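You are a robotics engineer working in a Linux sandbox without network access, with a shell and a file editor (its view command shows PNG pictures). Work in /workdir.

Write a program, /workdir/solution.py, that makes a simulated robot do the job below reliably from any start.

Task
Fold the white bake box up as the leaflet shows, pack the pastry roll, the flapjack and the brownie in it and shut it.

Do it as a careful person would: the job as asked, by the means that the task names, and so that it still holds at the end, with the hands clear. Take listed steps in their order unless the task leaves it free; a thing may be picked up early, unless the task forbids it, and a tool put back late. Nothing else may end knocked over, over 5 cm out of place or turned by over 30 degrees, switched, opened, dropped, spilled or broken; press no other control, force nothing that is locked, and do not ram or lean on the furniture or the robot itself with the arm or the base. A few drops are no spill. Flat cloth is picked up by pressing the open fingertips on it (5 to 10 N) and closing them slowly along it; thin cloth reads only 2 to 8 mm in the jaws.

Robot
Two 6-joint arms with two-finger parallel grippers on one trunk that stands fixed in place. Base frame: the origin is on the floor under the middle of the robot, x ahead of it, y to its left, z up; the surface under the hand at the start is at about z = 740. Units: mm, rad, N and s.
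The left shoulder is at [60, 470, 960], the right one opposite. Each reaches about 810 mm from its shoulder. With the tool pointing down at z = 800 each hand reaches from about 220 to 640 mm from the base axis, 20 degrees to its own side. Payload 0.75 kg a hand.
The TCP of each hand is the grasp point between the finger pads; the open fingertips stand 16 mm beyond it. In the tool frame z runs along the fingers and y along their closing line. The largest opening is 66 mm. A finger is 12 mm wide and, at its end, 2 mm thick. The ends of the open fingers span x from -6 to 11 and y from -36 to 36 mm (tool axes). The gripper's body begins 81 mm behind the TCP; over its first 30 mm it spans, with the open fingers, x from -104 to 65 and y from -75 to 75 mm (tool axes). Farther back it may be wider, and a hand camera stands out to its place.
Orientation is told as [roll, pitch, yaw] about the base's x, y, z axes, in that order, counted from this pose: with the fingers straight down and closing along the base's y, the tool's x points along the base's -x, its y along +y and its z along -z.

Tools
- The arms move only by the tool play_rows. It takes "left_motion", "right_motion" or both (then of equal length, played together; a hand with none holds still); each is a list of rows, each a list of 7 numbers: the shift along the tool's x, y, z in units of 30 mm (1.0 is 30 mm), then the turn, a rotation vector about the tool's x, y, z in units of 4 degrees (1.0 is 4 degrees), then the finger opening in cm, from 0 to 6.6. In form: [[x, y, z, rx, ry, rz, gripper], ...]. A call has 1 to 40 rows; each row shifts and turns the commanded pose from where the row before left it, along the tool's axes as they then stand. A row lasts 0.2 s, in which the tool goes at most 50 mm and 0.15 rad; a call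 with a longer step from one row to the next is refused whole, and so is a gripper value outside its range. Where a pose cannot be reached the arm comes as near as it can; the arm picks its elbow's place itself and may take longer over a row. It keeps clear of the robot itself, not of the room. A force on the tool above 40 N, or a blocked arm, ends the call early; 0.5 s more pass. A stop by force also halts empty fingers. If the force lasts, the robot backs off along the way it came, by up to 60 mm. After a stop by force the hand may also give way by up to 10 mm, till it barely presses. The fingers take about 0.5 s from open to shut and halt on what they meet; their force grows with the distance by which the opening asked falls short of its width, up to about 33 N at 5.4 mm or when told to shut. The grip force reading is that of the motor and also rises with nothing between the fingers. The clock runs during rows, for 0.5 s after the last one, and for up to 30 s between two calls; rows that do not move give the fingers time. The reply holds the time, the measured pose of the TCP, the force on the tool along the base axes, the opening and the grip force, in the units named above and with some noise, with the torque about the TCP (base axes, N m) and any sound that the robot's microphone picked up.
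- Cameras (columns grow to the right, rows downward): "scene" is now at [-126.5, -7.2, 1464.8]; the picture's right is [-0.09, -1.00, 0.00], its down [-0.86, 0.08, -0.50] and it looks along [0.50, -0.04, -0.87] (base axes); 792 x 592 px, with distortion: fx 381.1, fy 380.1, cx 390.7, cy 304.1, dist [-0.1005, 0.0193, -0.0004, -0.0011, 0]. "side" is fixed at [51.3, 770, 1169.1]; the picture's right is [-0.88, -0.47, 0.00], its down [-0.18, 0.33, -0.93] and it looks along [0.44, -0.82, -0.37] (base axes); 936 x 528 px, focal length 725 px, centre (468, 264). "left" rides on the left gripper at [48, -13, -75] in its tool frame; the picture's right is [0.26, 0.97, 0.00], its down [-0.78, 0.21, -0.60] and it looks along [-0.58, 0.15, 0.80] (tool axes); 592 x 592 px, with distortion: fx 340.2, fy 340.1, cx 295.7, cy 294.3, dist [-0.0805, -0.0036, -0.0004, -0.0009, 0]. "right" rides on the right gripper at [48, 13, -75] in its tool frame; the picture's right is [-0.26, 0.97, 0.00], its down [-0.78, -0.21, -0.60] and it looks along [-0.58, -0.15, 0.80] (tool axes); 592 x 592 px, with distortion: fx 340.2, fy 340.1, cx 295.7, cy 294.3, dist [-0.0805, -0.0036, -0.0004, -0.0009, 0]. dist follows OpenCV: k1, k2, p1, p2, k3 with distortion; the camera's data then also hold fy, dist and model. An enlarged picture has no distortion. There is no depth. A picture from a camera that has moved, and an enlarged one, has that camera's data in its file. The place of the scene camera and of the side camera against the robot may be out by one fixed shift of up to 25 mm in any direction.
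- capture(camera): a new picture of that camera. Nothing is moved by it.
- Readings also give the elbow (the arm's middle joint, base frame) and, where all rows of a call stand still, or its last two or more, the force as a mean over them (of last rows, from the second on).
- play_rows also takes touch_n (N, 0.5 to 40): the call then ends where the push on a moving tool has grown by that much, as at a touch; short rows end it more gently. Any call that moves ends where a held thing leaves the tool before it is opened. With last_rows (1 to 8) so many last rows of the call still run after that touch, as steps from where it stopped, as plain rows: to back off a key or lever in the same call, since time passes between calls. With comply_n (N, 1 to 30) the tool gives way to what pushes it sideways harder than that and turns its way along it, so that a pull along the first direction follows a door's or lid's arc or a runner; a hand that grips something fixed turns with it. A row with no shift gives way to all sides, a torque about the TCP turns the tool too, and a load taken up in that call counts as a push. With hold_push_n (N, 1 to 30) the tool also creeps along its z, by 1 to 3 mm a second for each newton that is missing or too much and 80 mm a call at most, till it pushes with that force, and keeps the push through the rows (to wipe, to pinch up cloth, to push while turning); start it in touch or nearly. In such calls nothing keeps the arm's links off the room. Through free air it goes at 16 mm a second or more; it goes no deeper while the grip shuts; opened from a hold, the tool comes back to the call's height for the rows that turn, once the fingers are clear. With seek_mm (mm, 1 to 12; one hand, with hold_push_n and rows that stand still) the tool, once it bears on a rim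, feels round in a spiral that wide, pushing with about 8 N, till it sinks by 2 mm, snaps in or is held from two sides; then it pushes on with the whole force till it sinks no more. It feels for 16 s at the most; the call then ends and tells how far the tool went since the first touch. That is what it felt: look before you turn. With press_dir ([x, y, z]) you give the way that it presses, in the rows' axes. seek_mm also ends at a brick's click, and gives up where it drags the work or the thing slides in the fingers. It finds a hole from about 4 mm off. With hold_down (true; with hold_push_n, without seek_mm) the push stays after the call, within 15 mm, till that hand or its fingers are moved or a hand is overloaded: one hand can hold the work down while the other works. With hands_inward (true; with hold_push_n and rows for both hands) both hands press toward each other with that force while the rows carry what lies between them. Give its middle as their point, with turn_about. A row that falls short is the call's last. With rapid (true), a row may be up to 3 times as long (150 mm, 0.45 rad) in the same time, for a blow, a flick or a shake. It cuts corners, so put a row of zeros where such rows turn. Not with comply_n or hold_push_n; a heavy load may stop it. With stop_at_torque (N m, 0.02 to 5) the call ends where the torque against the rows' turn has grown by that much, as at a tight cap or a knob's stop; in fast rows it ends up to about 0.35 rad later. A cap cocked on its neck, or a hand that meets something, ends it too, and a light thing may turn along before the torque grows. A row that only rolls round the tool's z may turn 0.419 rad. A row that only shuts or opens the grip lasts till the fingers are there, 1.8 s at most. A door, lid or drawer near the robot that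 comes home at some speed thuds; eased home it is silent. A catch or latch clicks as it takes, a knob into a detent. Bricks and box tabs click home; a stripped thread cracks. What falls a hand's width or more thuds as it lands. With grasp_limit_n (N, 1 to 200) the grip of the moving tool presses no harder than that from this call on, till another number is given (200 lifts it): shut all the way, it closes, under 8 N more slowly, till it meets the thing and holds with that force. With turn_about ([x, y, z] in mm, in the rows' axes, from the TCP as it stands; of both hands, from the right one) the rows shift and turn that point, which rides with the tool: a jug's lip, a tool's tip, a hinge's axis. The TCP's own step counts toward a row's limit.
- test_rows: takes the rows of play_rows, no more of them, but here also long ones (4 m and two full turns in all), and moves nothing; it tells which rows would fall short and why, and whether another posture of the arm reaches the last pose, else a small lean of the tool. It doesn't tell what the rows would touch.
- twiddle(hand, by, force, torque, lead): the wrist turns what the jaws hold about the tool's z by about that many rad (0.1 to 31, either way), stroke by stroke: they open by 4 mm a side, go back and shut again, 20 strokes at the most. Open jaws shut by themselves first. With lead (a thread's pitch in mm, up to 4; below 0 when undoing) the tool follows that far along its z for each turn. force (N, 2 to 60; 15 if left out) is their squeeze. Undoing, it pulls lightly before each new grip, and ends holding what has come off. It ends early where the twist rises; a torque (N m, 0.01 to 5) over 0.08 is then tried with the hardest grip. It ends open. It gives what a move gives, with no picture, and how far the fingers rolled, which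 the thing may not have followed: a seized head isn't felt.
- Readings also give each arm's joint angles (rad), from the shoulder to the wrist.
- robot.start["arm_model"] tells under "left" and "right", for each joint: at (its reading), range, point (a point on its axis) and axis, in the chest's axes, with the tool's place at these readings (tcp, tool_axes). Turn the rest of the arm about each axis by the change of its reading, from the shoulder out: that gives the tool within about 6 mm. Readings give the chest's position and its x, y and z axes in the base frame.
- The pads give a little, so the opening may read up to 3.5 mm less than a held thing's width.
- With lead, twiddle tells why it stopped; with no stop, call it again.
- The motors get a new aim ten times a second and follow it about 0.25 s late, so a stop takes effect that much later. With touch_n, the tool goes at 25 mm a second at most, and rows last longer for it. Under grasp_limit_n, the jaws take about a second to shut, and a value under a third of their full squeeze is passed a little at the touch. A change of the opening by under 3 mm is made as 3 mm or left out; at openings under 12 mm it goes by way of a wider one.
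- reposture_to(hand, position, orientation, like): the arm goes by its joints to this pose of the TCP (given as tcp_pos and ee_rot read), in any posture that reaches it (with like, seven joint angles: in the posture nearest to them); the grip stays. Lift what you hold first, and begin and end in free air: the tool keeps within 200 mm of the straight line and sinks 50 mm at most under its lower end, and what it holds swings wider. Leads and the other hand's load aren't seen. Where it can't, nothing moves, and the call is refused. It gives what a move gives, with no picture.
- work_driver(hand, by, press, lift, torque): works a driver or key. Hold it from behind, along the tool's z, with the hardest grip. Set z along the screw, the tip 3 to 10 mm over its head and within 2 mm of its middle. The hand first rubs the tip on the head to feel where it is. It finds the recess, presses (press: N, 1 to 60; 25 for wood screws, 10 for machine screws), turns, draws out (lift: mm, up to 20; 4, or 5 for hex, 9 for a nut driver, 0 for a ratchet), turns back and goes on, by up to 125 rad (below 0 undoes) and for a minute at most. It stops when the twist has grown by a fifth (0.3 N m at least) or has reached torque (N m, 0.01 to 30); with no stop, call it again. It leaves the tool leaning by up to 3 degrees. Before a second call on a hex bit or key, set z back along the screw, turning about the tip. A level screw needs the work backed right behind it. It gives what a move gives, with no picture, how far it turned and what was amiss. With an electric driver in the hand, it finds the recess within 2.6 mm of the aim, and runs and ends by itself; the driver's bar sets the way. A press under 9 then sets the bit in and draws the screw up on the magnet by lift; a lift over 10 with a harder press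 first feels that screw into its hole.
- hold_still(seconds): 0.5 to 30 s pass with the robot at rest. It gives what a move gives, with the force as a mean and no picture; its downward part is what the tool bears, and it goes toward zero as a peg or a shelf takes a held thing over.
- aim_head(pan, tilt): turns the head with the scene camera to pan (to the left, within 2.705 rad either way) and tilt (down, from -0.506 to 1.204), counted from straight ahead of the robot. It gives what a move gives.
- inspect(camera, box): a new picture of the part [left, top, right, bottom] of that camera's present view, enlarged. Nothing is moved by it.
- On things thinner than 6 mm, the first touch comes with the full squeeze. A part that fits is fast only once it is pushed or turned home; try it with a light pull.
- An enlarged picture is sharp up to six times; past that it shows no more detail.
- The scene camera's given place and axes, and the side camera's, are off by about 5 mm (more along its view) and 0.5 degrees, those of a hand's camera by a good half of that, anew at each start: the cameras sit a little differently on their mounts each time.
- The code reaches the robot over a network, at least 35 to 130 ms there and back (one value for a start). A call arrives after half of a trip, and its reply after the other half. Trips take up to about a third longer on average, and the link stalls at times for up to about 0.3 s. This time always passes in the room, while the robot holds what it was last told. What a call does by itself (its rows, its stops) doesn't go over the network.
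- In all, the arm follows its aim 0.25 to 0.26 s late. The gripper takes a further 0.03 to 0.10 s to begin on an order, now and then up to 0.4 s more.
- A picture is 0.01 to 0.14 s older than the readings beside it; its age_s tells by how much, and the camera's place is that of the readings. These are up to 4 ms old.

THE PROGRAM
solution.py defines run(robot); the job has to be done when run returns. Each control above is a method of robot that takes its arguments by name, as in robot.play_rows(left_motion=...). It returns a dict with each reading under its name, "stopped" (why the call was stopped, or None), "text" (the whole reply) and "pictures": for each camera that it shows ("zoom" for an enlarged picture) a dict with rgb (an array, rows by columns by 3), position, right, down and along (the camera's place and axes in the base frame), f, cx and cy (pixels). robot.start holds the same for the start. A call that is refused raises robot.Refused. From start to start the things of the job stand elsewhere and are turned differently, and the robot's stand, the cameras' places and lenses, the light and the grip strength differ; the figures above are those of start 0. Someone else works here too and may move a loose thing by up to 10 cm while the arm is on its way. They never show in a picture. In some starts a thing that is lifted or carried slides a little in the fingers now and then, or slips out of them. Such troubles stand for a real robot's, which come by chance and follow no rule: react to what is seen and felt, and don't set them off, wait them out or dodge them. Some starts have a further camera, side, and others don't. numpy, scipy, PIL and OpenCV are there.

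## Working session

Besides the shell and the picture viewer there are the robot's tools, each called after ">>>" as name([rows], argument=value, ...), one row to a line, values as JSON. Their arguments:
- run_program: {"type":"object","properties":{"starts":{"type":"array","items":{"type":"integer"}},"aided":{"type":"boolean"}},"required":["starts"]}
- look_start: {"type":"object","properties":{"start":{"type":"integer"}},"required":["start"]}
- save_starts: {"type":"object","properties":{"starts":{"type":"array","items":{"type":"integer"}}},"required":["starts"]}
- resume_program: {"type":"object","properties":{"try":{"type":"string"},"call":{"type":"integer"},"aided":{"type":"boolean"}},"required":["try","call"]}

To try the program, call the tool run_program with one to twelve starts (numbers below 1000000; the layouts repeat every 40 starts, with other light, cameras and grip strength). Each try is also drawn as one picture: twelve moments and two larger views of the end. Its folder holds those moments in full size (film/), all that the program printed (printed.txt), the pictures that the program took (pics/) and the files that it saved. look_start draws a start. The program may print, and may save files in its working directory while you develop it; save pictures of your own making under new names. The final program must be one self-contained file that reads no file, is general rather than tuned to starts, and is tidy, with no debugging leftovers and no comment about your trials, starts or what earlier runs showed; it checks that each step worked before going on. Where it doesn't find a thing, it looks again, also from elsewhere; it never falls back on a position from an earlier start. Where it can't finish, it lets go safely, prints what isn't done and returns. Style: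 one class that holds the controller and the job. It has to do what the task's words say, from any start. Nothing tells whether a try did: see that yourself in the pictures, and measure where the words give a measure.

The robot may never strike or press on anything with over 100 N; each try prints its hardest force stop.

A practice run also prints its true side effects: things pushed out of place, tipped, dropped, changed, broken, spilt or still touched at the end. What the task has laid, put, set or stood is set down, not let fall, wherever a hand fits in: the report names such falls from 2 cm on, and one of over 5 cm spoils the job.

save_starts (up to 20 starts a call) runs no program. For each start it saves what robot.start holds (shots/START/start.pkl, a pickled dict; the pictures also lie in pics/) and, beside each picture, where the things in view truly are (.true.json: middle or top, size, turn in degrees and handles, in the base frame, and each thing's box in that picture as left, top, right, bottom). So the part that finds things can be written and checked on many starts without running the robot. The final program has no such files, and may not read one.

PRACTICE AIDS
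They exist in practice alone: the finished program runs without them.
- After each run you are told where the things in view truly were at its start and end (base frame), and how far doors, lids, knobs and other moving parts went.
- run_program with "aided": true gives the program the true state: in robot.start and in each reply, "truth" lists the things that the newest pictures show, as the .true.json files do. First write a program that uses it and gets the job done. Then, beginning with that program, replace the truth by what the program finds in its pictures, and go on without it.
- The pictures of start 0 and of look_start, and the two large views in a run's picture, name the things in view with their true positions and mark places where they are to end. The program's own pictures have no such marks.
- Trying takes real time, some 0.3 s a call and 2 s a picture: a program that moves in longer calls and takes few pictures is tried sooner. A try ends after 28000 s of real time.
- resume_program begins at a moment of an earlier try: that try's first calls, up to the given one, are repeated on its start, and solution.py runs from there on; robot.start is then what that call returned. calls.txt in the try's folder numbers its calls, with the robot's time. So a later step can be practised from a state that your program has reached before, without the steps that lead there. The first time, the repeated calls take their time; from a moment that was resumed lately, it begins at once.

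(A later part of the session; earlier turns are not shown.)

>>> run_program(starts=[0,3,4,17,25,39], aided=true)

```text
start 0: the program ran to its end; ended at 1504 s after 636 calls; force stops 1, the hardest at 43 N; side effects: none; picture: runs/065_start0/film.png
truly, at the start (base frame, mm): white bake box middle [388.0, -37.0, 741.0], turned -176.0 degrees; pastry roll middle [545.0, 222.0, 758.0], turned -106.0 degrees; white bake box inside top [389.0, -39.0, 743.0], turned -176.0 degrees; flapjack middle [474.0, 248.0, 755.0], turned -115.0 degrees; brownie middle [401.0, 275.0, 756.0], turned -102.0 degrees; white bake box right side middle [272.0, -46.0, 741.0], turned to 0.0 degrees (shut 90.0, open 0.0); white bake box back wall middle [396.0, -136.0, 741.0], turned to -0.0 degrees (shut 90.0, open 0.0); white bake box front wall middle [381.0, 63.0, 741.0], turned to -0.0 degrees (shut 90.0, open 0.0); white bake box right back ear middle [279.0, -145.0, 741.0], turned to 0.0 degrees (shut 90.0, open 0.0); orange t-shirt middle [534.0, 554.0, 775.0], its own corners (two of the hem, then the upper outer ends) [[593.0, 579.0, 741.0], [543.0, 531.0, 741.0], [428.0, 565.0, 741.0], [509.0, 593.0, 741.0]], the middle of its top edge [518.0, 575.0, 817.0], 17% lying open; baking sheet middle [474.0, 248.0, 744.0], turned -110.0 degrees; white bake box right front ear middle [264.0, 54.0, 741.0], turned to -0.0 degrees (shut 90.0, open 0.0); white bake box wall top middle [379.0, 91.0, 741.0], turned to -0.0 degrees (shut 90.0, open 0.0); white bake box left side middle [505.0, -28.0, 741.0], turned to 0.0 degrees (shut 90.0, open 0.0); white bake box inner wall middle [377.0, 120.0, 741.0], turned to -0.0 degrees (shut 90.0, open 0.0); white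 bake box left back ear middle [513.0, -127.0, 741.0], turned to 0.0 degrees (shut 90.0, open 0.0)
truly, at the end (base frame, mm): white bake box middle [378.0, -123.0, 741.0], turned 180.0 degrees; pastry roll middle [545.0, 222.0, 758.0], turned -106.0 degrees; white bake box inside top [378.0, -125.0, 743.0], turned 180.0 degrees; flapjack middle [474.0, 248.0, 755.0], turned -115.0 degrees; brownie middle [401.0, 275.0, 756.0], turned -102.0 degrees; white bake box lid flap middle [376.0, -407.0, 742.0], turned to -0.0 degrees (shut 90.0, open 0.0); orange t-shirt middle [534.0, 554.0, 775.0], its own corners (two of the hem, then the upper outer ends) [[593.0, 579.0, 741.0], [543.0, 531.0, 741.0], [428.0, 565.0, 741.0], [509.0, 593.0, 741.0]], the middle of its top edge [518.0, 575.0, 817.0], 17% lying open; white bake box right lid wing middle [270.0, -320.0, 742.0], turned to 0.2 degrees (shut 90.0, open 0.0); white bake box lid middle [377.0, -318.0, 742.0], turned to 0.0 degrees (shut 90.0, open 0.0); lens cloth middle [487.0, -776.0, 756.0], its own corners [[459.0, -701.0, 741.0], [468.0, -782.0, 741.0], [552.0, -892.0, 741.0], [429.0, -802.0, 741.0]], 24% lying open; baking sheet middle [474.0, 248.0, 744.0], turned -110.0 degrees; white bake box left lid wing middle [483.0, -321.0, 742.0], turned to 0.2 degrees (shut 90.0, open 0.0); white bake box back wall middle [378.0, -223.0, 741.0], turned to -0.0 degrees (shut 90.0, open 0.0); white bake box right back ear middle [310.0, -194.0, 771.0], turned to 89.6 degrees (shut 90.0, open 0.0); white bake box left back ear middle [447.0, -194.0, 773.0], turned to 90.0 degrees (shut 90.0, open 0.0)
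truly, parts that move: white bake box right side turns from 90 (shut) to 0 (open) degrees: 0 at the start, 0 to 138.1 on the way, 80.2 at the end; white bake box back wall turns from 90 (shut) to 0 (open) degrees: -0 at the start, -1 to 4.3 on the way, -0 at the end; white bake box front wall turns from 90 (shut) to 0 (open) degrees: -0 at the start, -2 to 91.5 on the way, 62.8 at the end; white bake box right back ear turns from 90 (shut) to 0 (open) degrees: 0 at the start, -5 to 152.2 on the way, 89.6 at the end; white bake box right front ear turns from 90 (shut) to 0 (open) degrees: -0 at the start, -4.9 to 152.4 on the way, 90.1 at the end; white bake box wall top turns from 90 (shut) to 0 (open) degrees: -0 at the start, -4.6 to 94.4 on the way, 22.3 at the end; white bake box left side turns from 90 (shut) to 0 (open) degrees: 0 at the start, 0 to 143.4 on the way, 76.7 at the end; white bake box inner wall turns from 90 (shut) to 0 (open) degrees: -0 at the start, -7.8 to 14.5 on the way, 1.2 at the end
[115] trying again, as the panel is not between the fingers
[482] trying again, as stopped in row 1 (left hand): the force on the tool passed its limit at 43 N (the readings are from after the stop); the commanded pose is now the measured one
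[632] stopped, as 4 tries did not do it; not done: lock the front wall, fold the right wing, fold the left wing, fold the flap, raise the back wall, pack the pastry roll, pack the flapjack, pack the brownie, shut the lid
ended at step 10 call 636 time 1503.8

start 3: the program ran to its end; ended at 1145 s after 508 calls; force stops 0; side effects: none; picture: runs/065_start3/film.png
truly, at the start (base frame, mm): white bake box middle [444.0, -196.0, 741.0], turned 24.0 degrees; pastry roll middle [509.0, 335.0, 758.0], turned -6.0 degrees; white bake box inside top [443.0, -194.0, 743.0], turned 24.0 degrees; flapjack middle [496.0, 262.0, 755.0], turned -15.0 degrees; brownie middle [483.0, 185.0, 756.0], turned -2.0 degrees; white bake box left lid wing middle [267.0, -58.0, 741.0], turned to 0.0 degrees (shut 90.0, open 0.0); white bake box left back ear middle [297.0, -152.0, 741.0], turned to 0.0 degrees (shut 90.0, open 0.0); baking sheet middle [496.0, 262.0, 744.0], turned -10.0 degrees; white bake box lid middle [366.0, -18.0, 741.0], turned to 0.0 degrees (shut 90.0, open 0.0); white bake box lid flap middle [330.0, 64.0, 741.0], turned to 0.0 degrees (shut 90.0, open 0.0); white bake box back wall middle [404.0, -105.0, 741.0], turned to -0.0 degrees (shut 90.0, open 0.0); white bake box left side middle [336.0, -243.0, 741.0], turned to 0.0 degrees (shut 90.0, open 0.0); white bake box right lid wing middle [462.0, 27.0, 741.0], turned to 0.0 degrees (shut 90.0, open 0.0); white bake box right back ear middle [511.0, -58.0, 741.0], turned to 0.0 degrees (shut 90.0, open 0.0); white bake box left front ear middle [377.0, -335.0, 741.0], turned to -0.0 degrees (shut 90.0, open 0.0); white bake box right side middle [551.0, -149.0, 741.0], turned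 to 0.0 degrees (shut 90.0, open 0.0)
truly, at the end (base frame, mm): white bake box middle [424.0, -232.0, 742.0], turned 180.0 degrees; pastry roll middle [509.0, 335.0, 758.0], turned -6.0 degrees; white bake box inside top [424.0, -233.0, 743.0], turned 180.0 degrees; flapjack middle [496.0, 262.0, 755.0], turned -15.0 degrees; brownie middle [483.0, 185.0, 756.0], turned -2.0 degrees; white bake box lid flap middle [422.0, -516.0, 742.0], turned to 0.0 degrees (shut 90.0, open 0.0); white bake box right lid wing middle [316.0, -428.0, 742.0], turned to 0.2 degrees (shut 90.0, open 0.0); white bake box lid middle [423.0, -426.0, 741.0], turned to 0.0 degrees (shut 90.0, open 0.0); white bake box right back ear middle [312.0, -330.0, 757.0], turned to 0.4 degrees (shut 90.0, open 0.0); orange t-shirt middle [584.0, 554.0, 775.0], its own corners (two of the hem, then the upper outer ends) [[643.0, 579.0, 741.0], [593.0, 531.0, 741.0], [478.0, 565.0, 741.0], [559.0, 593.0, 741.0]], the middle of its top edge [568.0, 575.0, 817.0], 17% lying open; white bake box left lid wing middle [529.0, -430.0, 742.0], turned to 0.3 degrees (shut 90.0, open 0.0); white bake box back wall middle [423.0, -331.0, 741.0], turned to -0.0 degrees (shut 90.0, open 0.0); white bake box left back ear middle [520.0, -332.0, 767.0], turned to -1.0 degrees (shut 90.0, open 0.0); lens cloth middle [537.0, -776.0, 756.0], its own corners [[509.0, -701.0, 741.0], [518.0, -782.0, 741.0], [602.0, -892.0, 741.0], [479.0, -802.0, 741.0]], 24% lying open; baking sheet middle [496.0, 262.0, 744.0], turned -10.0 degrees; white bake box right side middle [312.0, -231.0, 757.0], turned to 37.8 degrees (shut 90.0, open 0.0)
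truly, parts that move: white bake box left lid wing turns from 90 (shut) to 0 (open) degrees: 0 at the start, 0 to 0.3 on the way, 0.3 at the end; white bake box left back ear turns from 90 (shut) to 0 (open) degrees: 0 at the start, -2.3 to 0.1 on the way, -1 at the end; white bake box lid turns from 90 (shut) to 0 (open) degrees: 0 at the start, -0.1 to 0.2 on the way, 0 at the end; white bake box lid flap turns from 90 (shut) to 0 (open) degrees: 0 at the start, 0 to 0 on the way, 0 at the end; white bake box back wall turns from 90 (shut) to 0 (open) degrees: -0 at the start, -0.3 to 0.5 on the way, -0 at the end; white bake box left side turns from 90 (shut) to 0 (open) degrees: 0 at the start, 0 to 136.2 on the way, 79.8 at the end; white bake box right lid wing turns from 90 (shut) to 0 (open) degrees: 0 at the start, 0 to 0.2 on the way, 0.2 at the end; white bake box right back ear turns from 90 (shut) to 0 (open) degrees: 0 at the start, 0 to 0.5 on the way, 0.4 at the end
[102] trying again, as the panel is not between the fingers
[272] trying again, as the panel is not between the fingers
[303] trying again, as the panel is not between the fingers
[320] trying again, as the panel is not between the fingers
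[351] trying again, as the panel is not between the fingers
[368] trying again, as the panel is not between the fingers
[399] trying again, as the panel is not between the fingers
[416] trying again, as the panel is not between the fingers
[447] trying again, as the panel is not between the fingers
[464] trying again, as the panel is not between the fingers
[495] trying again, as the panel is not between the fingers
[504] stopped, as 12 tries did not do it; not done: fold up the other side, fold in the right ears, fold in the left ears, raise the front wall, lock the front wall, fold the right wing, fold the left wing, fold the flap, raise the back wall, pack the pastry roll, pack the flapjack, pack the brownie, shut the lid
ended at step 6 call 508 time 1144.7

start 4: the program ran to its end; ended at 1293 s after 509 calls; force stops 0; side effects: none; picture: runs/065_start4/film.png
truly, at the start (base frame, mm): white bake box middle [480.0, -137.0, 741.0], turned -173.0 degrees; pastry roll middle [571.0, 193.0, 758.0], turned -68.0 degrees; white bake box inside top [480.0, -139.0, 743.0], turned -173.0 degrees; flapjack middle [500.0, 169.0, 755.0], turned -77.0 degrees; brownie middle [426.0, 145.0, 756.0], turned -64.0 degrees; white bake box right side middle [364.0, -151.0, 741.0], turned to 0.0 degrees (shut 90.0, open 0.0); white bake box right back ear middle [376.0, -250.0, 741.0], turned to 0.0 degrees (shut 90.0, open 0.0); white bake box back wall middle [492.0, -236.0, 741.0], turned to -0.0 degrees (shut 90.0, open 0.0); white bake box right front ear middle [352.0, -52.0, 741.0], turned to -0.0 degrees (shut 90.0, open 0.0); white bake box right lid wing middle [398.0, -346.0, 741.0], turned to 0.0 degrees (shut 90.0, open 0.0); white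 bake box front wall middle [468.0, -38.0, 741.0], turned to -0.0 degrees (shut 90.0, open 0.0); white bake box wall top middle [465.0, -9.0, 741.0], turned to -0.0 degrees (shut 90.0, open 0.0); white bake box lid middle [503.0, -330.0, 741.0], turned to 0.0 degrees (shut 90.0, open 0.0); white bake box inner wall middle [462.0, 19.0, 741.0], turned to -0.0 degrees (shut 90.0, open 0.0); baking sheet middle [500.0, 169.0, 744.0], turned -72.0 degrees; white bake box left side middle [597.0, -123.0, 741.0], turned to 0.0 degrees (shut 90.0, open 0.0)
truly, at the end (base frame, mm): white bake box middle [384.0, -232.0, 741.0], turned 180.0 degrees; pastry roll middle [571.0, 193.0, 758.0], turned -68.0 degrees; white bake box inside top [384.0, -234.0, 743.0], turned 180.0 degrees; flapjack middle [500.0, 169.0, 755.0], turned -77.0 degrees; brownie middle [426.0, 145.0, 756.0], turned -64.0 degrees; white bake box lid flap middle [383.0, -516.0, 741.0], turned to 0.0 degrees (shut 90.0, open 0.0); white bake box right lid wing middle [277.0, -429.0, 742.0], turned to 0.1 degrees (shut 90.0, open 0.0); white bake box lid middle [384.0, -426.0, 742.0], turned to -0.0 degrees (shut 90.0, open 0.0); white bake box left lid wing middle [490.0, -430.0, 742.0], turned to 0.1 degrees (shut 90.0, open 0.0); white bake box right back ear middle [317.0, -303.0, 771.0], turned to 89.6 degrees (shut 90.0, open 0.0); orange t-shirt middle [584.0, 454.0, 775.0], its own corners (two of the hem, then the upper outer ends) [[644.0, 478.0, 741.0], [593.0, 431.0, 741.0], [478.0, 465.0, 741.0], [560.0, 493.0, 741.0]], the middle of its top edge [568.0, 475.0, 817.0], 17% lying open; white bake box back wall middle [384.0, -332.0, 742.0], turned to 0.0 degrees (shut 90.0, open 0.0); white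 bake box left back ear middle [449.0, -303.0, 769.0], turned to 89.6 degrees (shut 90.0, open 0.0); white bake box right side middle [289.0, -232.0, 767.0], turned to 81.6 degrees (shut 90.0, open 0.0); white bake box left side middle [478.0, -232.0, 767.0], turned to 85.4 degrees (shut 90.0, open 0.0); baking sheet middle [500.0, 169.0, 744.0], turned -72.0 degrees
truly, parts that move: white bake box right side turns from 90 (shut) to 0 (open) degrees: 0 at the start, 0 to 137.9 on the way, 81.6 at the end; white bake box right back ear turns from 90 (shut) to 0 (open) degrees: 0 at the start, -4.8 to 152.3 on the way, 89.6 at the end; white bake box back wall turns from 90 (shut) to 0 (open) degrees: -0 at the start, -0.5 to 0.9 on the way, 0 at the end; white bake box right front ear turns from 90 (shut) to 0 (open) degrees: -0 at the start, -4.7 to 152.6 on the way, 90 at the end; white bake box right lid wing turns from 90 (shut) to 0 (open) degrees: 0 at the start, 0 to 0.2 on the way, 0.1 at the end; white bake box front wall turns from 90 (shut) to 0 (open) degrees: -0 at the start, -3.8 to 6.3 on the way, 6.3 at the end; white bake box wall top turns from 90 (shut) to 0 (open) degrees: -0 at the start, -0.4 to 41.1 on the way, 18.8 at the end; white bake box lid turns from 90 (shut) to 0 (open) degrees: 0 at the start, -0.2 to 0.2 on the way, -0 at the end
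[505] stopped, as 4 tries did not do it; not done: raise the front wall, lock the front wall, fold the right wing, fold the left wing, fold the flap, raise the back wall, pack the pastry roll, pack the flapjack, pack the brownie, shut the lid
ended at step 9 call 509 time 1292.5

start 17: the program ran to its end; ended at 2159 s after 916 calls; force stops 0; side effects: none; picture: runs/065_start17/film.png
truly, at the start (base frame, mm): white bake box middle [505.0, -278.0, 741.0], turned -167.0 degrees; pastry roll middle [438.0, 204.0, 758.0], turned -5.0 degrees; white bake box inside top [506.0, -280.0, 743.0], turned -167.0 degrees; flapjack middle [426.0, 130.0, 755.0], turned -14.0 degrees; brownie middle [413.0, 53.0, 756.0], turned -1.0 degrees; white bake box right side middle [391.0, -304.0, 741.0], turned to 0.0 degrees (shut 90.0, open 0.0); white bake box right back ear middle [413.0, -401.0, 741.0], turned to 0.0 degrees (shut 90.0, open 0.0); white bake box back wall middle [527.0, -376.0, 741.0], turned to -0.0 degrees (shut 90.0, open 0.0); white bake box right front ear middle [369.0, -207.0, 741.0], turned to -0.0 degrees (shut 90.0, open 0.0); white bake box front wall middle [483.0, -181.0, 741.0], turned to -0.0 degrees (shut 90.0, open 0.0); baking sheet middle [426.0, 130.0, 744.0], turned -9.0 degrees; white bake box wall top middle [476.0, -153.0, 741.0], turned to -0.0 degrees (shut 90.0, open 0.0); white bake box right lid wing middle [445.0, -494.0, 741.0], turned to 0.0 degrees (shut 90.0, open 0.0); white bake box lid middle [548.0, -468.0, 741.0], turned to 0.0 degrees (shut 90.0, open 0.0); white bake box left side middle [619.0, -252.0, 741.0], turned to 0.0 degrees (shut 90.0, open 0.0); white bake box inner wall middle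 [470.0, -125.0, 741.0], turned to -0.0 degrees (shut 90.0, open 0.0)
truly, at the end (base frame, mm): white bake box middle [369.0, -127.0, 741.0], turned -159.0 degrees; pastry roll middle [314.0, -149.0, 757.0], turned -65.0 degrees; white bake box inside top [370.0, -128.0, 743.0], turned -159.0 degrees; flapjack middle [420.0, -109.0, 754.0], turned -72.0 degrees; brownie middle [370.0, -132.0, 755.0], turned 20.0 degrees; orange t-shirt middle [634.0, 404.0, 775.0], its own corners (two of the hem, then the upper outer ends) [[694.0, 428.0, 741.0], [643.0, 381.0, 741.0], [528.0, 415.0, 741.0], [610.0, 443.0, 741.0]], the middle of its top edge [618.0, 425.0, 817.0], 17% lying open; white bake box right back ear middle [335.0, -215.0, 767.0], turned to 89.5 degrees (shut 90.0, open 0.0); white bake box back wall middle [396.0, -197.0, 767.0], turned to 87.6 degrees (shut 90.0, open 0.0); white bake box right lid wing middle [290.0, -161.0, 772.0], turned to 91.4 degrees (shut 90.0, open 0.0); baking sheet middle [426.0, 130.0, 744.0], turned -9.0 degrees; white bake box right side middle [284.0, -159.0, 767.0], turned to 89.5 degrees (shut 90.0, open 0.0)
truly, parts that move: white bake box right side turns from 90 (shut) to 0 (open) degrees: 0 at the start, 0 to 139.3 on the way, 89.5 at the end; white bake box right back ear turns from 90 (shut) to 0 (open) degrees: 0 at the start, -6.7 to 152.6 on the way, 89.5 at the end; white bake box back wall turns from 90 (shut) to 0 (open) degrees: -0 at the start, -0.7 to 90.5 on the way, 87.6 at the end; white bake box right front ear turns from 90 (shut) to 0 (open) degrees: -0 at the start, -6.7 to 152.5 on the way, 89.6 at the end; white bake box front wall turns from 90 (shut) to 0 (open) degrees: -0 at the start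, -1.2 to 90.9 on the way, 89.4 at the end; white bake box wall top turns from 90 (shut) to 0 (open) degrees: -0 at the start, -0.6 to 97.3 on the way, 88.1 at the end; white bake box right lid wing turns from 90 (shut) to 0 (open) degrees: 0 at the start, 0 to 155.1 on the way, 91.4 at the end; white bake box lid turns from 90 (shut) to 0 (open) degrees: 0 at the start, -0.3 to 93.6 on the way, 93.6 at the end
ended at step 19 call 916 time 2159.1

start 25: the program ran to its end; ended at 727 s after 383 calls; force stops 0; side effects: none; picture: runs/065_start25/film.png
truly, at the start (base frame, mm): white bake box middle [492.0, -261.0, 741.0], turned -153.0 degrees; pastry roll middle [656.0, 132.0, 758.0], turned -103.0 degrees; white bake box inside top [493.0, -262.0, 743.0], turned -153.0 degrees; flapjack middle [584.0, 154.0, 755.0], turned -112.0 degrees; brownie middle [509.0, 176.0, 756.0], turned -99.0 degrees; white bake box right front ear middle [342.0, -224.0, 741.0], turned to -0.0 degrees (shut 90.0, open 0.0); white bake box right side middle [387.0, -313.0, 741.0], turned to 0.0 degrees (shut 90.0, open 0.0); white bake box front wall middle [447.0, -171.0, 741.0], turned to -0.0 degrees (shut 90.0, open 0.0); white bake box wall top middle [434.0, -146.0, 741.0], turned to -0.0 degrees (shut 90.0, open 0.0); white bake box inner wall middle [421.0, -120.0, 741.0], turned to -0.0 degrees (shut 90.0, open 0.0); white bake box right back ear middle [432.0, -402.0, 741.0], turned to 0.0 degrees (shut 90.0, open 0.0); white bake box back wall middle [537.0, -350.0, 741.0], turned to -0.0 degrees (shut 90.0, open 0.0); white bake box left front ear middle [552.0, -119.0, 741.0], turned to -0.0 degrees (shut 90.0, open 0.0); white bake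 box left side middle [597.0, -208.0, 741.0], turned to 0.0 degrees (shut 90.0, open 0.0); white bake box right lid wing middle [485.0, -485.0, 741.0], turned to 0.0 degrees (shut 90.0, open 0.0); white bake box left back ear middle [641.0, -297.0, 741.0], turned to 0.0 degrees (shut 90.0, open 0.0)
truly, at the end (base frame, mm): white bake box middle [368.0, -232.0, 742.0], turned -179.0 degrees; pastry roll middle [656.0, 132.0, 758.0], turned -103.0 degrees; white bake box inside top [368.0, -233.0, 743.0], turned -179.0 degrees; flapjack middle [584.0, 154.0, 755.0], turned -112.0 degrees; brownie middle [509.0, 176.0, 756.0], turned -99.0 degrees; white bake box lid flap middle [371.0, -516.0, 742.0], turned to 0.0 degrees (shut 90.0, open 0.0); white bake box right lid wing middle [264.0, -430.0, 742.0], turned to 0.2 degrees (shut 90.0, open 0.0); white bake box lid middle [370.0, -426.0, 741.0], turned to 0.0 degrees (shut 90.0, open 0.0); white bake box right back ear middle [273.0, -332.0, 767.0], turned to -1.0 degrees (shut 90.0, open 0.0); white bake box left lid wing middle [477.0, -428.0, 742.0], turned to 0.2 degrees (shut 90.0, open 0.0); white bake box back wall middle [369.0, -331.0, 742.0], turned to -0.0 degrees (shut 90.0, open 0.0); white bake box left back ear middle [482.0, -329.0, 755.0], turned to 0.1 degrees (shut 90.0, open 0.0); orange t-shirt middle [634.0, 454.0, 775.0], its own corners (two of the hem, then the upper outer ends) [[694.0, 478.0, 741.0], [643.0, 431.0, 741.0], [528.0, 465.0, 741.0], [610.0, 493.0, 741.0]], the middle of its top edge [618.0, 475.0, 817.0], 17% lying open; white bake box right side middle [272.0, -233.0, 767.0], turned to 80.8 degrees (shut 90.0, open 0.0); white bake box left side middle [481.0, -230.0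, 755.0], turned to 32.1 degrees (shut 90.0, open 0.0)
truly, parts that move: white bake box right front ear turns from 90 (shut) to 0 (open) degrees: -0 at the start, -5.5 to 0.2 on the way, -0.9 at the end; white bake box right side turns from 90 (shut) to 0 (open) degrees: 0 at the start, 0 to 138.5 on the way, 80.8 at the end; white bake box front wall turns from 90 (shut) to 0 (open) degrees: -0 at the start, -0 to 0.2 on the way, 0 at the end; white bake box wall top turns from 90 (shut) to 0 (open) degrees: -0 at the start, -0 to -0 on the way, -0 at the end; white bake box inner wall turns from 90 (shut) to 0 (open) degrees: -0 at the start, -0 to -0 on the way, -0 at the end; white bake box right back ear turns from 90 (shut) to 0 (open) degrees: 0 at the start, -5.7 to 0.1 on the way, -1 at the end; white bake box back wall turns from 90 (shut) to 0 (open) degrees: -0 at the start, -0.2 to 0.2 on the way, -0 at the end; white bake box left front ear turns from 90 (shut) to 0 (open) degrees: -0 at the start, -0 to 0.2 on the way, 0.1 at the end
[376] stopped, as 12 tries did not do it; not done: fold up the other side, fold in the right ears, fold in the left ears, raise the front wall, lock the front wall, fold the right wing, fold the left wing, fold the flap, raise the back wall, pack the pastry roll, pack the flapjack, pack the brownie, shut the lid
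ended at step 6 call 383 time 727.1

start 39: the program ran to its end; ended at 1496 s after 644 calls; force stops 2, the hardest at 40 N; side effects: none; picture: runs/065_start39/film.png
truly, at the start (base frame, mm): white bake box middle [423.0, -261.0, 741.0], turned 153.0 degrees; pastry roll middle [309.0, 189.0, 758.0], turned 11.0 degrees; white bake box inside top [422.0, -262.0, 743.0], turned 153.0 degrees; flapjack middle [318.0, 114.0, 755.0], turned 2.0 degrees; brownie middle [327.0, 37.0, 756.0], turned 15.0 degrees; baking sheet middle [318.0, 114.0, 744.0], turned 7.0 degrees; white bake box right front ear middle [365.0, -118.0, 741.0], turned to -0.0 degrees (shut 90.0, open 0.0); white bake box right side middle [318.0, -207.0, 741.0], turned to 0.0 degrees (shut 90.0, open 0.0); white bake box front wall middle [468.0, -172.0, 741.0], turned to -0.0 degrees (shut 90.0, open 0.0); white bake box right back ear middle [273.0, -295.0, 741.0], turned to 0.0 degrees (shut 90.0, open 0.0); white bake box wall top middle [482.0, -146.0, 741.0], turned to -0.0 degrees (shut 90.0, open 0.0); white bake box inner wall middle [495.0, -121.0, 741.0], turned to -0.0 degrees (shut 90.0, open 0.0); white bake box back wall middle [377.0, -349.0, 741.0], turned to -0.0 degrees (shut 90.0, open 0.0); white bake box right lid wing middle [237.0, -387.0, 741.0], turned to 0.0 degrees (shut 90.0, open 0.0); white bake box left front ear middle [572.0, -226.0, 741.0], turned to -0.0 degrees (shut 90.0, open 0.0); white bake box left side middle [527.0, -315.0, 741.0], turned to 0.0 degrees (shut 90.0, open 0.0)
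truly, at the end (base frame, mm): white bake box middle [384.0, -118.0, 742.0], turned -180.0 degrees; pastry roll middle [309.0, 190.0, 758.0], turned 10.0 degrees; white bake box inside top [384.0, -119.0, 743.0], turned -180.0 degrees; flapjack middle [318.0, 116.0, 755.0], turned 1.0 degrees; brownie middle [326.0, 43.0, 756.0], turned 8.0 degrees; white bake box lid flap middle [385.0, -402.0, 742.0], turned to -0.0 degrees (shut 90.0, open 0.0); orange t-shirt middle [534.0, 404.0, 775.0], its own corners (two of the hem, then the upper outer ends) [[594.0, 428.0, 741.0], [543.0, 381.0, 741.0], [428.0, 415.0, 741.0], [510.0, 443.0, 741.0]], the middle of its top edge [518.0, 425.0, 817.0], 17% lying open; white bake box right lid wing middle [278.0, -315.0, 742.0], turned to 0.2 degrees (shut 90.0, open 0.0); white bake box lid middle [385.0, -312.0, 742.0], turned to 0.0 degrees (shut 90.0, open 0.0); white bake box left lid wing middle [491.0, -315.0, 742.0], turned to 0.2 degrees (shut 90.0, open 0.0); white bake box back wall middle [384.0, -217.0, 741.0], turned to 0.0 degrees (shut 90.0, open 0.0); white bake box right back ear middle [314.0, -189.0, 773.0], turned to 89.4 degrees (shut 90.0, open 0.0); white bake box left back ear middle [455.0, -189.0, 773.0], turned to 88.5 degrees (shut 90.0, open 0.0)
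truly, parts that move: white bake box right front ear turns from 90 (shut) to 0 (open) degrees: -0 at the start, -6.8 to 151.5 on the way, 95.4 at the end; white bake box right side turns from 90 (shut) to 0 (open) degrees: 0 at the start, 0 to 139.5 on the way, 76 at the end; white bake box front wall turns from 90 (shut) to 0 (open) degrees: -0 at the start, -4.7 to 94.4 on the way, 14.5 at the end; white bake box right back ear turns from 90 (shut) to 0 (open) degrees: 0 at the start, -7.1 to 152.6 on the way, 89.4 at the end; white bake box wall top turns from 90 (shut) to 0 (open) degrees: -0 at the start, -0.4 to 155.2 on the way, 154.4 at the end; white bake box inner wall turns from 90 (shut) to 0 (open) degrees: -0 at the start, -1 to 27.7 on the way, 24.2 at the end; white bake box back wall turns from 90 (shut) to 0 (open) degrees: -0 at the start, -0.3 to 3.3 on the way, 0 at the end; white bake box right lid wing turns from 90 (shut) to 0 (open) degrees: 0 at the start, 0 to 0.2 on the way, 0.2 at the end
[482] trying again, as stopped in row 3 (left hand): the force on the tool passed its limit at 40 N (the readings are from after the stop); the commanded pose is now the measured one
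[586] trying again, as stopped in row 6 (left hand): the force on the tool passed its limit at 40 N (the readings are from after the stop); the commanded pose is now the measured one
[640] stopped, as 4 tries did not do it; not done: lock the front wall, fold the right wing, fold the left wing, fold the flap, raise the back wall, pack the pastry roll, pack the flapjack, pack the brownie, shut the lid
ended at step 10 call 644 time 1495.5
```

```bash
ls /workdir/runs | tail -7
```

```text
064_start7
065_start0
065_start17
065_start25
065_start3
065_start39
065_start4
```

```bash
cd /workdir && cat > lg <<'E'
#!/bin/sh
# lg RUN [from] [to] [v]: log lines between calls; v also shows moves
f=$(ls -d /workdir/runs/$1 /workdir/runs/$1_* 2>/dev/null | tail -1)/log.txt
awk -v a=${2:-0} -v b=${3:-99999} -v v=${4:-q} '{n=substr($1,2)+0; if(n>=a&&n<=b&&(v=="v"||index($0,"    ~")==0)) print}' $f | sed 's/   */ /g' | if [ "$4" = v ]; then sed 's/ box [-0-9,]* err [-0-9,.]*//'; else cat; fi
E
./lg 065_start3 0 310; ./lg 065_start3 262 275 v
```

```text
[0] === 0 find the flat box t=0
[12] calib s268 fingers []
[12] scene 0,-0,-9: box 444,-196,-156 err 4,-17,-0.6
[12] = end: box 444,-196,-156 err 4,-17,-0.6
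[12] === 1 measure the right arm t=32
[44] look 1/1: box 444,-196,-156 err 4,-17,-0.6
[44] calib s269 r150 r128 r115 r96 r133 r98 fingers [56]
[44] right off [-0.1, -0.1, -0.0, 0.8, 1.9, 3.3] cam [0.8, 1.7, 2.1]
[44] scene -12,17,-9: box 444,-196,-156 err -9,-0,-0.6
[44] = end: box 444,-196,-156 err -9,-0,-0.6
[44] === 2 draw the box near t=112
[44] * try (draw_near)
[48] look r 1/1: box 444,-196,-156 err -8,-0,-0.7
[59] look 1/1: box 414,-227,-157 err -8,0,-0.5
[59] = end: box 414,-227,-157 err -8,0,-0.5
[59] === 3 fold up the nearer side t=150
[59] * try (crease)
[63] look LS r 1/1/1: box 414,-227,-157 err -8,-1,-0.6
[79] look LS r .99/.99/.99: box 420,-224,-157 err -7,-1,-0.5
[79] * try (crease)
[97] look LS r .98/.98/.98: box 428,-220,-157 err -8,-1,-0.5
[97] * try (crease)
[101] <> right hand out of reach, approached as far as the arm can: row 1 (row 1: the arm can't take that pose from this posture; short by 5.0 mm and 0.052 rad)
[102] TROUBLE the panel is not between the fingers
[111] look LS .96/.96/.96: box 444,-211,-156 err -9,-0,-0.6
[111] * try (crease)
[115] look LS r .99/.99/.99: box 444,-211,-156 err -8,-1,-0.8
[127] look LS r 1/1/1: box 444,-211,-157 err -8,-1,-0.3
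[127] = end: box 444,-211,-157 err -8,-1,-0.3 LS80 LFE-1 LBE-1
[127] === 4 turn the box square t=276
[127] * try (place)
[131] look r .99/.99: box 444,-211,-157 err -8,0,-0.3
[140] look .97/.97: box 446,-217,-77 err -9,1,-0.5
[140] * try (place)
[144] look r 1/1: box 446,-217,-77 err -8,1,-0.7
[153] look 1/1: box 401,-232,0 err -9,1,-0.4
[153] = end: box 401,-232,0 err -9,1,-0.4 LS80 LFE-1 LBE-1
[153] === 5 measure both arms t=347
[226] look 1/1: box 401,-232,0 err -9,1,-0.4
[226] calib s209 r137 r57 r54 r75 r64 l181 l140 l180 l60 l70 l80 fingers [56, 56]
[226] right off [-0.7, -0.3, 0.4, 0.7, 1.7, 3.3] cam [0.8, 1.5, 2.0]
[226] left off [0.4, -0.3, 0.3, 0.9, -1.0, -0.7] cam [-2.8, -1.1, 3.1]
[226] scene -8,14,-7: box 401,-232,0 err -7,-5,-0.7
[226] = end: box 401,-232,0 err -7,-5,-0.7 LS80 LFE-1 LBE-1
[226] === 6 fold up the other side t=524
[226] * try (crease)
[230] look RS r 1/1/1: box 401,-232,0 err -7,-6,-0.8
[246] look RS r 1/1/1: box 403,-231,0 err -6,-7,-0.9
[246] * try (crease)
[257] STOP stopped in row 5 (right hand): the held thing left the tool; the commanded pose is now the measured one
[267] look RS r .92/.92/.92: box 412,-231,0 err -7,-6,-1.0
[267] * try (crease)
[268] <> right hand out of reach, approached as far as the arm can: row 10 (row 10: the arm would meet the robot's body; short by 11.0 mm and 0.0 rad)
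[272] TROUBLE the panel is not between the fingers
[281] look RS .94/.94/.95: box 434,-233,-2 err -7,-5,-0.8
[281] * try (crease)
[281] * try (place)
[285] look r .95/.94: box 434,-233,-2 err -6,-5,-1.0
[294] look .94/.94: box 398,-234,2 err -7,-5,-0.8
[298] look RS r .93/.93/.93: box 398,-234,2 err -7,-7,-1.0
[299] <> right hand out of reach, approached as far as the arm can: row 9 (row 9: the arm would meet the robot's body; short by 13.0 mm and 0.0 rad)
[303] TROUBLE the panel is not between the fingers
[262] ~squeeze<pry: | r -105,-0,14 lag -1,2,3 w65 g0
[263] ~pry<act: | r -116,0,3 lag 1,0,1 w66 g0
[264] ~rise<travel: | r -116,0,80 lag -1,-1,1 w66 g0
[265] ~swing<travel<hover: | r -117,-0,80 lag 0,0,2 w66 g0
[267] look RS r .92/.92/.92:
[267] * try (crease)
[268] <> right hand out of reach, approached as far as the arm can: row 10 (row 10: the arm would meet the robot's body; short by 11.0 mm and 0.0 rad)
[269] ~descend<bend: | r -115,-2,25 lag 0,0,0 w56 g0
[270] ~bend<act: | r -96,0,15 lag 1,-2,-1 w18 g0
[272] ~bend<act: RS62 | r -91,-0,16 lag 5,-0,7 w11 g15
[272] TROUBLE the panel is not between the fingers
[274] ~squeeze<withdraw: | l -92,733,216 lag 0,-0,-0 w66 g0
```

```bash
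cd /workdir && ./lg 065_start25 0 260
```

```text
[0] === 0 find the flat box t=0
[11] calib s270 fingers []
[11] scene 0,-0,-3: box 492,-261,27 err -3,7,0.0
[11] = end: box 492,-261,27 err -3,7,0.0
[11] === 1 measure the right arm t=30
[48] look 1/1: box 492,-261,27 err -3,7,0.0
[48] calib s270 r158 r116 r101 r92 r134 r73 fingers [51]
[48] right off [0.6, 0.3, -0.3, -2.5, -0.1, 0.7] cam [2.0, 1.5, -0.1]
[48] scene 6,-7,-3: box 492,-261,27 err 2,-1,-0.2
[48] = end: box 492,-261,27 err 2,-1,-0.2
[48] === 2 draw the box near t=109
[48] * try (draw_near)
[52] look r 1/1: box 492,-261,27 err 2,-1,-0.2
[63] look 1/1: box 420,-242,30 err 2,-2,-0.2
[63] = end: box 420,-242,30 err 2,-2,-0.2
[63] === 3 fold up the nearer side t=145
[63] * try (crease)
[67] look RS r 1/1/1: box 420,-242,30 err 1,-2,-0.2
[83] look RS r 1/1/1: box 423,-241,30 err 2,-1,-0.2
[83] * try (crease)
[94] STOP stopped in row 5 (right hand): the held thing left the tool; the commanded pose is now the measured one
[104] look RS r .97/.97/.97: box 432,-236,29 err 2,-1,0.1
[104] * try (crease)
[116] look RS r 1/1/1: box 434,-235,29 err 2,-2,-0.1
[116] = end: box 434,-235,29 err 2,-2,-0.1 RS82 RFE-1 RBE-1
[116] === 4 turn the box square t=243
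[116] * try (place)
[120] look r 1/1: box 434,-235,29 err 1,-1,-0.3
[129] look 1/1: box 384,-235,0 err 2,-2,-0.1
[129] = end: box 384,-235,0 err 2,-2,-0.1 RS82 RFE-1 RBE-1
[129] === 5 measure both arms t=266
[195] look 1/1: box 384,-235,0 err 2,-2,-0.1
[195] calib s208 r156 r110 r98 r101 r140 r87 l162 l153 l186 l109 l122 l127 fingers [52, 55]
[195] right off [0.8, 0.4, -0.3, -2.5, -0.1, 0.9] cam [1.9, 1.4, -0.1]
[195] left off [-0.8, -0.3, 0.1, 2.2, -0.3, -3.5] cam [0.1, 0.8, -1.4]
[195] scene 5,-3,-5: box 384,-235,0 err 1,0,0.0
[195] = end: box 384,-235,0 err 1,0,0.0 RS82 RFE-1 RBE-1
[195] === 6 fold up the other side t=438
[195] * try (crease)
[199] look LS r 1/1/1: box 384,-234,0 err 2,-1,0.0
[214] look LS r 1/1/1: box 379,-235,0 err 2,-1,0.2
[214] * try (crease)
[232] look LS r 1/1/1: box 369,-235,1 err 1,0,-0.2
[232] * try (crease)
[244] look LS r 1/1/1: box 361,-235,1 err 2,0,-0.2
[244] * try (crease)
[258] look LS r 1/1/1: box 358,-235,1 err 2,-0,-0.1
[258] * try (crease)
```

```bash
cd /workdir && ./lg 065_start25 199 275 v | grep -v 'rise\|swing'; echo; ./lg 065_start3 97 104 v;  ./lg 065_start3 298 304 v
```

```text
[199] look LS r 1/1/1:
[200] ~descend<land: | r 116,0,10 lag -0,0,2 w66 g0
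[203] ~land<pry: | r 116,-0,2 lag -0,0,-2 w66 g0
[204] ~pry<act: | r 113,0,2 lag -2,-0,-2 w58 g6
[205] ~pry<act: LS10 | r 112,0,7 lag -4,-1,-2 w57 g5
[206] ~pry<act: LS25 | r 110,-0,12 lag -4,-1,-1 w56 g6
[208] ~pry<act: LS13 | r 111,0,8 lag -4,-1,-2 w57 g8
[209] ~squeeze<pry: LS11 | r 111,-0,8 lag -4,-2,-1 w66 g0
[210] ~pry<act: | r 116,-0,3 lag 0,0,0 w66 g0
[214] look LS r 1/1/1:
[214] * try (crease)
[215] ~descend<land: | r 116,0,10 lag -1,1,-1 w66 g0
[219] ~land<pry: | r 116,-0,2 lag -2,-1,-2 w66 g0
[220] ~pry<act: | r 112,-0,2 lag -3,-2,-2 w59 g8
[221] ~pry<act: LS21 | r 112,0,7 lag -5,-2,-2 w58 g5
[222] ~pry<act: LS40 | r 109,-0,13 lag -5,-1,-1 w56 g8
[223] ~pry<act: LS48 | r 104,0,19 lag -6,-2,-2 w48 g2
[224] ~pry<act: LS60 | r 98,0,21 lag -3,-2,-0 w47 g8
[226] ~pry<act: LS36 | r 104,0,13 lag -1,-1,-0 w47 g8
[227] ~squeeze<pry: LS31 | r 104,0,13 lag 4,-1,3 w64 g0
[228] ~pry<act: LS30 | r 116,0,3 lag 0,0,1 w66 g0
[232] look LS r 1/1/1:
[232] * try (crease)
[233] ~descend<land: | r 112,0,10 lag -5,-1,-2 w63 g0
[235] ~land<pry: | r 112,0,2 lag 1,1,-2 w63 g0
[236] ~pry<act: | r 108,-0,2 lag -2,1,-1 w50 g3
[237] ~pry<act: LS46 | r 105,-0,6 lag -3,-0,-2 w44 g2
[238] ~pry<act: | r 102,0,4 lag -2,-0,-2 w42 g4
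[239] ~squeeze<pry: LS32 | r 102,0,4 lag 2,-1,-0 w63 g0
[240] ~pry<act: | r 112,0,3 lag -0,1,1 w63 g0
[244] look LS r 1/1/1:
[244] * try (crease)
[245] ~descend<land: | r 111,-0,10 lag -1,2,2 w63 g0
[249] ~land<pry: | r 111,0,2 lag -0,0,-2 w64 g2
[250] ~pry<act: LS36 | r 107,0,2 lag -3,0,-1 w50 g4
[251] ~pry<act: LS54 | r 105,0,6 lag -4,-0,-2 w43 g0
[252] ~pry<act: | r 101,-0,4 lag -1,0,-1 w41 g3
[253] ~squeeze<pry: LS32 | r 101,-0,4 lag 1,-1,-1 w61 g0
[254] ~pry<act: | r 111,0,3 lag -1,0,-1 w62 g1
[258] look LS r 1/1/1:
[258] * try (crease)
[259] ~descend<land: | r 111,0,10 lag -1,1,0 w62 g0
[260] ~land<pry: | r 111,0,2 lag -1,1,-2 w62 g0
[261] ~pry<act: LS34 | r 107,0,2 lag -3,-0,-2 w49 g4
[262] ~pry<act: LS52 | r 104,0,6 lag -4,-1,-2 w43 g0
[263] ~pry<act: | r 101,0,4 lag -2,-1,-2 w40 g5
[264] ~squeeze<pry: LS32 | r 101,0,4 lag 2,-1,-1 w62 g0
[265] ~pry<act: | r 111,0,3 lag -0,1,-1 w63 g0
[269] look LS r 1/1/1:
[269] * try (crease)
[269] * try (place)
[274] look r 1/1:
[275] ~descend<carry_box: | r -96,0,31 lag 1,1,0 w22 g0

[97] look LS r .98/.98/.98:
[97] * try (crease)
[98] ~descend<bend: | r 115,-0,16 lag -1,-0,1 w57 g0
[99] ~bend<act: | r 96,0,15 lag 1,0,-1 w21 g0
[101] <> right hand out of reach, approached as far as the arm can: row 1 (row 1: the arm can't take that pose from this posture; short by 5.0 mm and 0.052 rad)
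[102] ~bend<act: LS43 | r 93,1,16 lag 0,0,0 w12 g13
[102] TROUBLE the panel is not between the fingers
[104] ~squeeze<withdraw: | l -183,-706,208 lag -2,0,1 w66 g0
[298] look RS r .93/.93/.93:
[299] <> right hand out of reach, approached as far as the arm can: row 9 (row 9: the arm would meet the robot's body; short by 13.0 mm and 0.0 rad)
[300] ~descend<bend: | r -114,-1,43 lag 0,0,0 w55 g0
[301] ~bend<act: | r -96,0,15 lag 2,0,2 w11 g11
[303] ~bend<act: RS59 | r -91,-0,16 lag 4,1,9 w11 g15
[303] TROUBLE the panel is not between the fingers
```

```bash
cd /workdir && for s in 0 4 17 39 25; do echo "== $s"; ./lg 065_start$s 0 2000 v | grep -B1 -A4 'descend<bend' | grep -v 'try\|--' | cut -c1-110 | grep -v 'squeeze<bend' | head -24; done
```

```text
== 0
[112] ~descend<bend: | r -114,0,15 lag -1,-1,-0 w55 g0
[113] ~bend<act: | r -96,-0,15 lag 1,1,-1 w24 g0
[115] ~bend<act: RS65 | r -91,-0,16 lag 7,2,6 w10 g16
[115] TROUBLE the panel is not between the fingers
[117] ~squeeze<withdraw: | l -92,726,208 lag 2,1,2 w66 g0
[128] look RS r .94/.93/.93:
[129] ~descend<bend: | r -114,-0,14 lag 1,-2,1 w55 g0
[130] ~bend<act: RS45 | r -96,0,15 lag 1,-1,0 w24 g0
[132] ~bend<act: RS83 | r -92,-0,16 lag 6,2,6 w3 g17
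[133] ~bend<act: RS136 | r -81,-0,11 lag 4,0,5 w2 g15
[135] ~bend<act: RS90 | r -92,-0,16 lag 3,1,6 w2 g14
[260] ~descend<bend: | r 116,-0,16 lag 1,0,1 w60 g0
[261] ~bend<act: | r 96,0,15 lag 1,0,2 w33 g0
[263] ~bend<act: LS63 | r 91,-0,16 lag 3,3,15 w9 g19
[264] STOP stopped in row 16 (right hand): the held thing left the tool; the commanded pose is now the measure
[268] ~bend<act: LS141 LFE-9 LBE-9 | r 81,-0,11 lag 2,3,6 w2 g16
== 4
[109] ~descend<bend: | r -115,0,16 lag -1,3,1 w58 g0
[110] ~bend<act: | r -96,-0,15 lag -1,0,-1 w13 g14
[112] ~bend<act: RS68 | r -91,0,16 lag 6,1,8 w9 g14
[113] ~bend<act: RS137 RFE-2 RBE-2 | r -81,0,11 lag 1,2,3 w3 g14
[115] ~bend<act: RS90 | r -91,0,16 lag 1,3,3 w2 g16
[243] ~descend<bend: | r 116,0,16 lag 1,-0,-0 w59 g0
[244] ~bend<act: LS38 | r 96,0,15 lag -0,0,1 w12 g10
[246] ~bend<act: LS66 | r 92,-0,16 lag 3,3,12 w9 g17
[247] ~bend<act: LS141 LFE-8 LBE-8 | r 81,-0,11 lag 5,4,8 w3 g16
[249] ~bend<act: LS98 LFE-6 | r 92,0,16 lag 11,4,13 w3 g18
== 17
[101] ~descend<bend: | r -114,0,15 lag -3,-1,-3 w55 g0
[102] ~bend<act: | r -96,0,15 lag -1,-3,-1 w16 g0
[104] ~bend<act: RS82 | r -92,-0,16 lag 8,-0,6 w3 g22
[105] ~bend<act: RS137 RFE-2 RBE-2 | r -81,-0,11 lag 3,-0,5 w3 g16
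[107] ~bend<act: RS91 | r -91,0,16 lag 3,1,7 w2 g15
[264] look LS r 1/1/1:
[265] ~descend<bend: | r 113,-0,14 lag -0,2,3 w55 g0
[266] ~bend<act: | r 96,-0,15 lag -0,0,1 w23 g0
[268] ~bend<act: LS83 | r 92,0,16 lag 3,3,11 w3 g18
[269] ~bend<act: LS138 LFE-3 LBE-3 | r 81,-0,11 lag 3,3,7 w3 g16
[271] ~bend<act: LS94 LFE-1 LBE-1 | r 92,0,16 lag 7,3,10 w2 g14
[534] ~descend<bend: | r -105,-210,13 lag -1,-0,-0 w48 g0
[535] ~bend<act: | r -91,-210,15 lag -0,1,-1 w11 g13
[537] <> right hand out of reach, approached as far as the arm can: row 1 (row 1: the arm can't take that pose
[538] ~bend<act: RW48 | r -88,-209,16 lag 0,0,0 w9 g14
[539] ~bend<act: RW142 | r -76,-210,11 lag 3,3,3 w2 g14
[607] ~descend<bend: | r 105,-210,13 lag 1,1,0 w49 g0
[608] ~bend<act: | r 91,-210,15 lag 1,1,0 w11 g2
[610] ~bend<act: LW70 | r 87,-210,16 lag 3,2,9 w6 g16
[611] ~bend<act: LW146 | r 76,-210,11 lag 2,0,2 w2 g17
[613] ~bend<act: LW94 | r 87,-210,16 lag 8,3,7 w2 g16
[709] look fl r .94/.94/.94:
[710] ~descend<bend: | r -0,-280,11 lag -3,-1,0 w45 g0
[711] ~bend<act: | r -0,-267,16 lag 2,-2,1 w18 g0
== 39
[75] ~descend<bend: | r -115,0,15 lag -1,-0,0 w56 g0
[76] ~bend<act: | r -96,-0,15 lag -0,2,0 w28 g0
[78] ~bend<act: RS84 | r -92,0,16 lag 6,4,7 w2 g31
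[79] ~bend<act: RS137 RFE-2 RBE-2 | r -81,0,11 lag 3,4,7 w3 g16
[81] ~bend<act: RS92 | r -92,0,16 lag -0,4,7 w2 g14
[251] look LS r 1/1/1:
[252] ~descend<bend: | r 112,0,12 lag 1,-1,1 w52 g0
[253] ~bend<act: | r 95,-0,15 lag 2,-0,-1 w21 g0
[255] ~bend<act: LS85 | r 92,0,16 lag 3,2,6 w3 g17
[256] ~bend<act: LS138 LFE-3 LBE-3 | r 81,-0,11 lag 3,-0,4 w3 g17
[258] ~bend<act: LS92 LFE-1 LBE-1 | r 92,0,16 lag 6,-0,6 w2 g15
== 25
[105] ~descend<bend: | r -114,0,15 lag -1,1,0 w56 g0
[106] ~bend<act: RS42 | r -96,0,15 lag -3,-1,-1 w12 g14
[108] ~bend<act: RS80 | r -92,0,16 lag 9,-0,9 w4 g16
[109] ~bend<act: RS137 RFE-2 RBE-2 | r -81,0,11 lag 3,0,7 w3 g15
[111] ~bend<act: RS92 | r -91,0,16 lag 3,1,9 w2 g15
```

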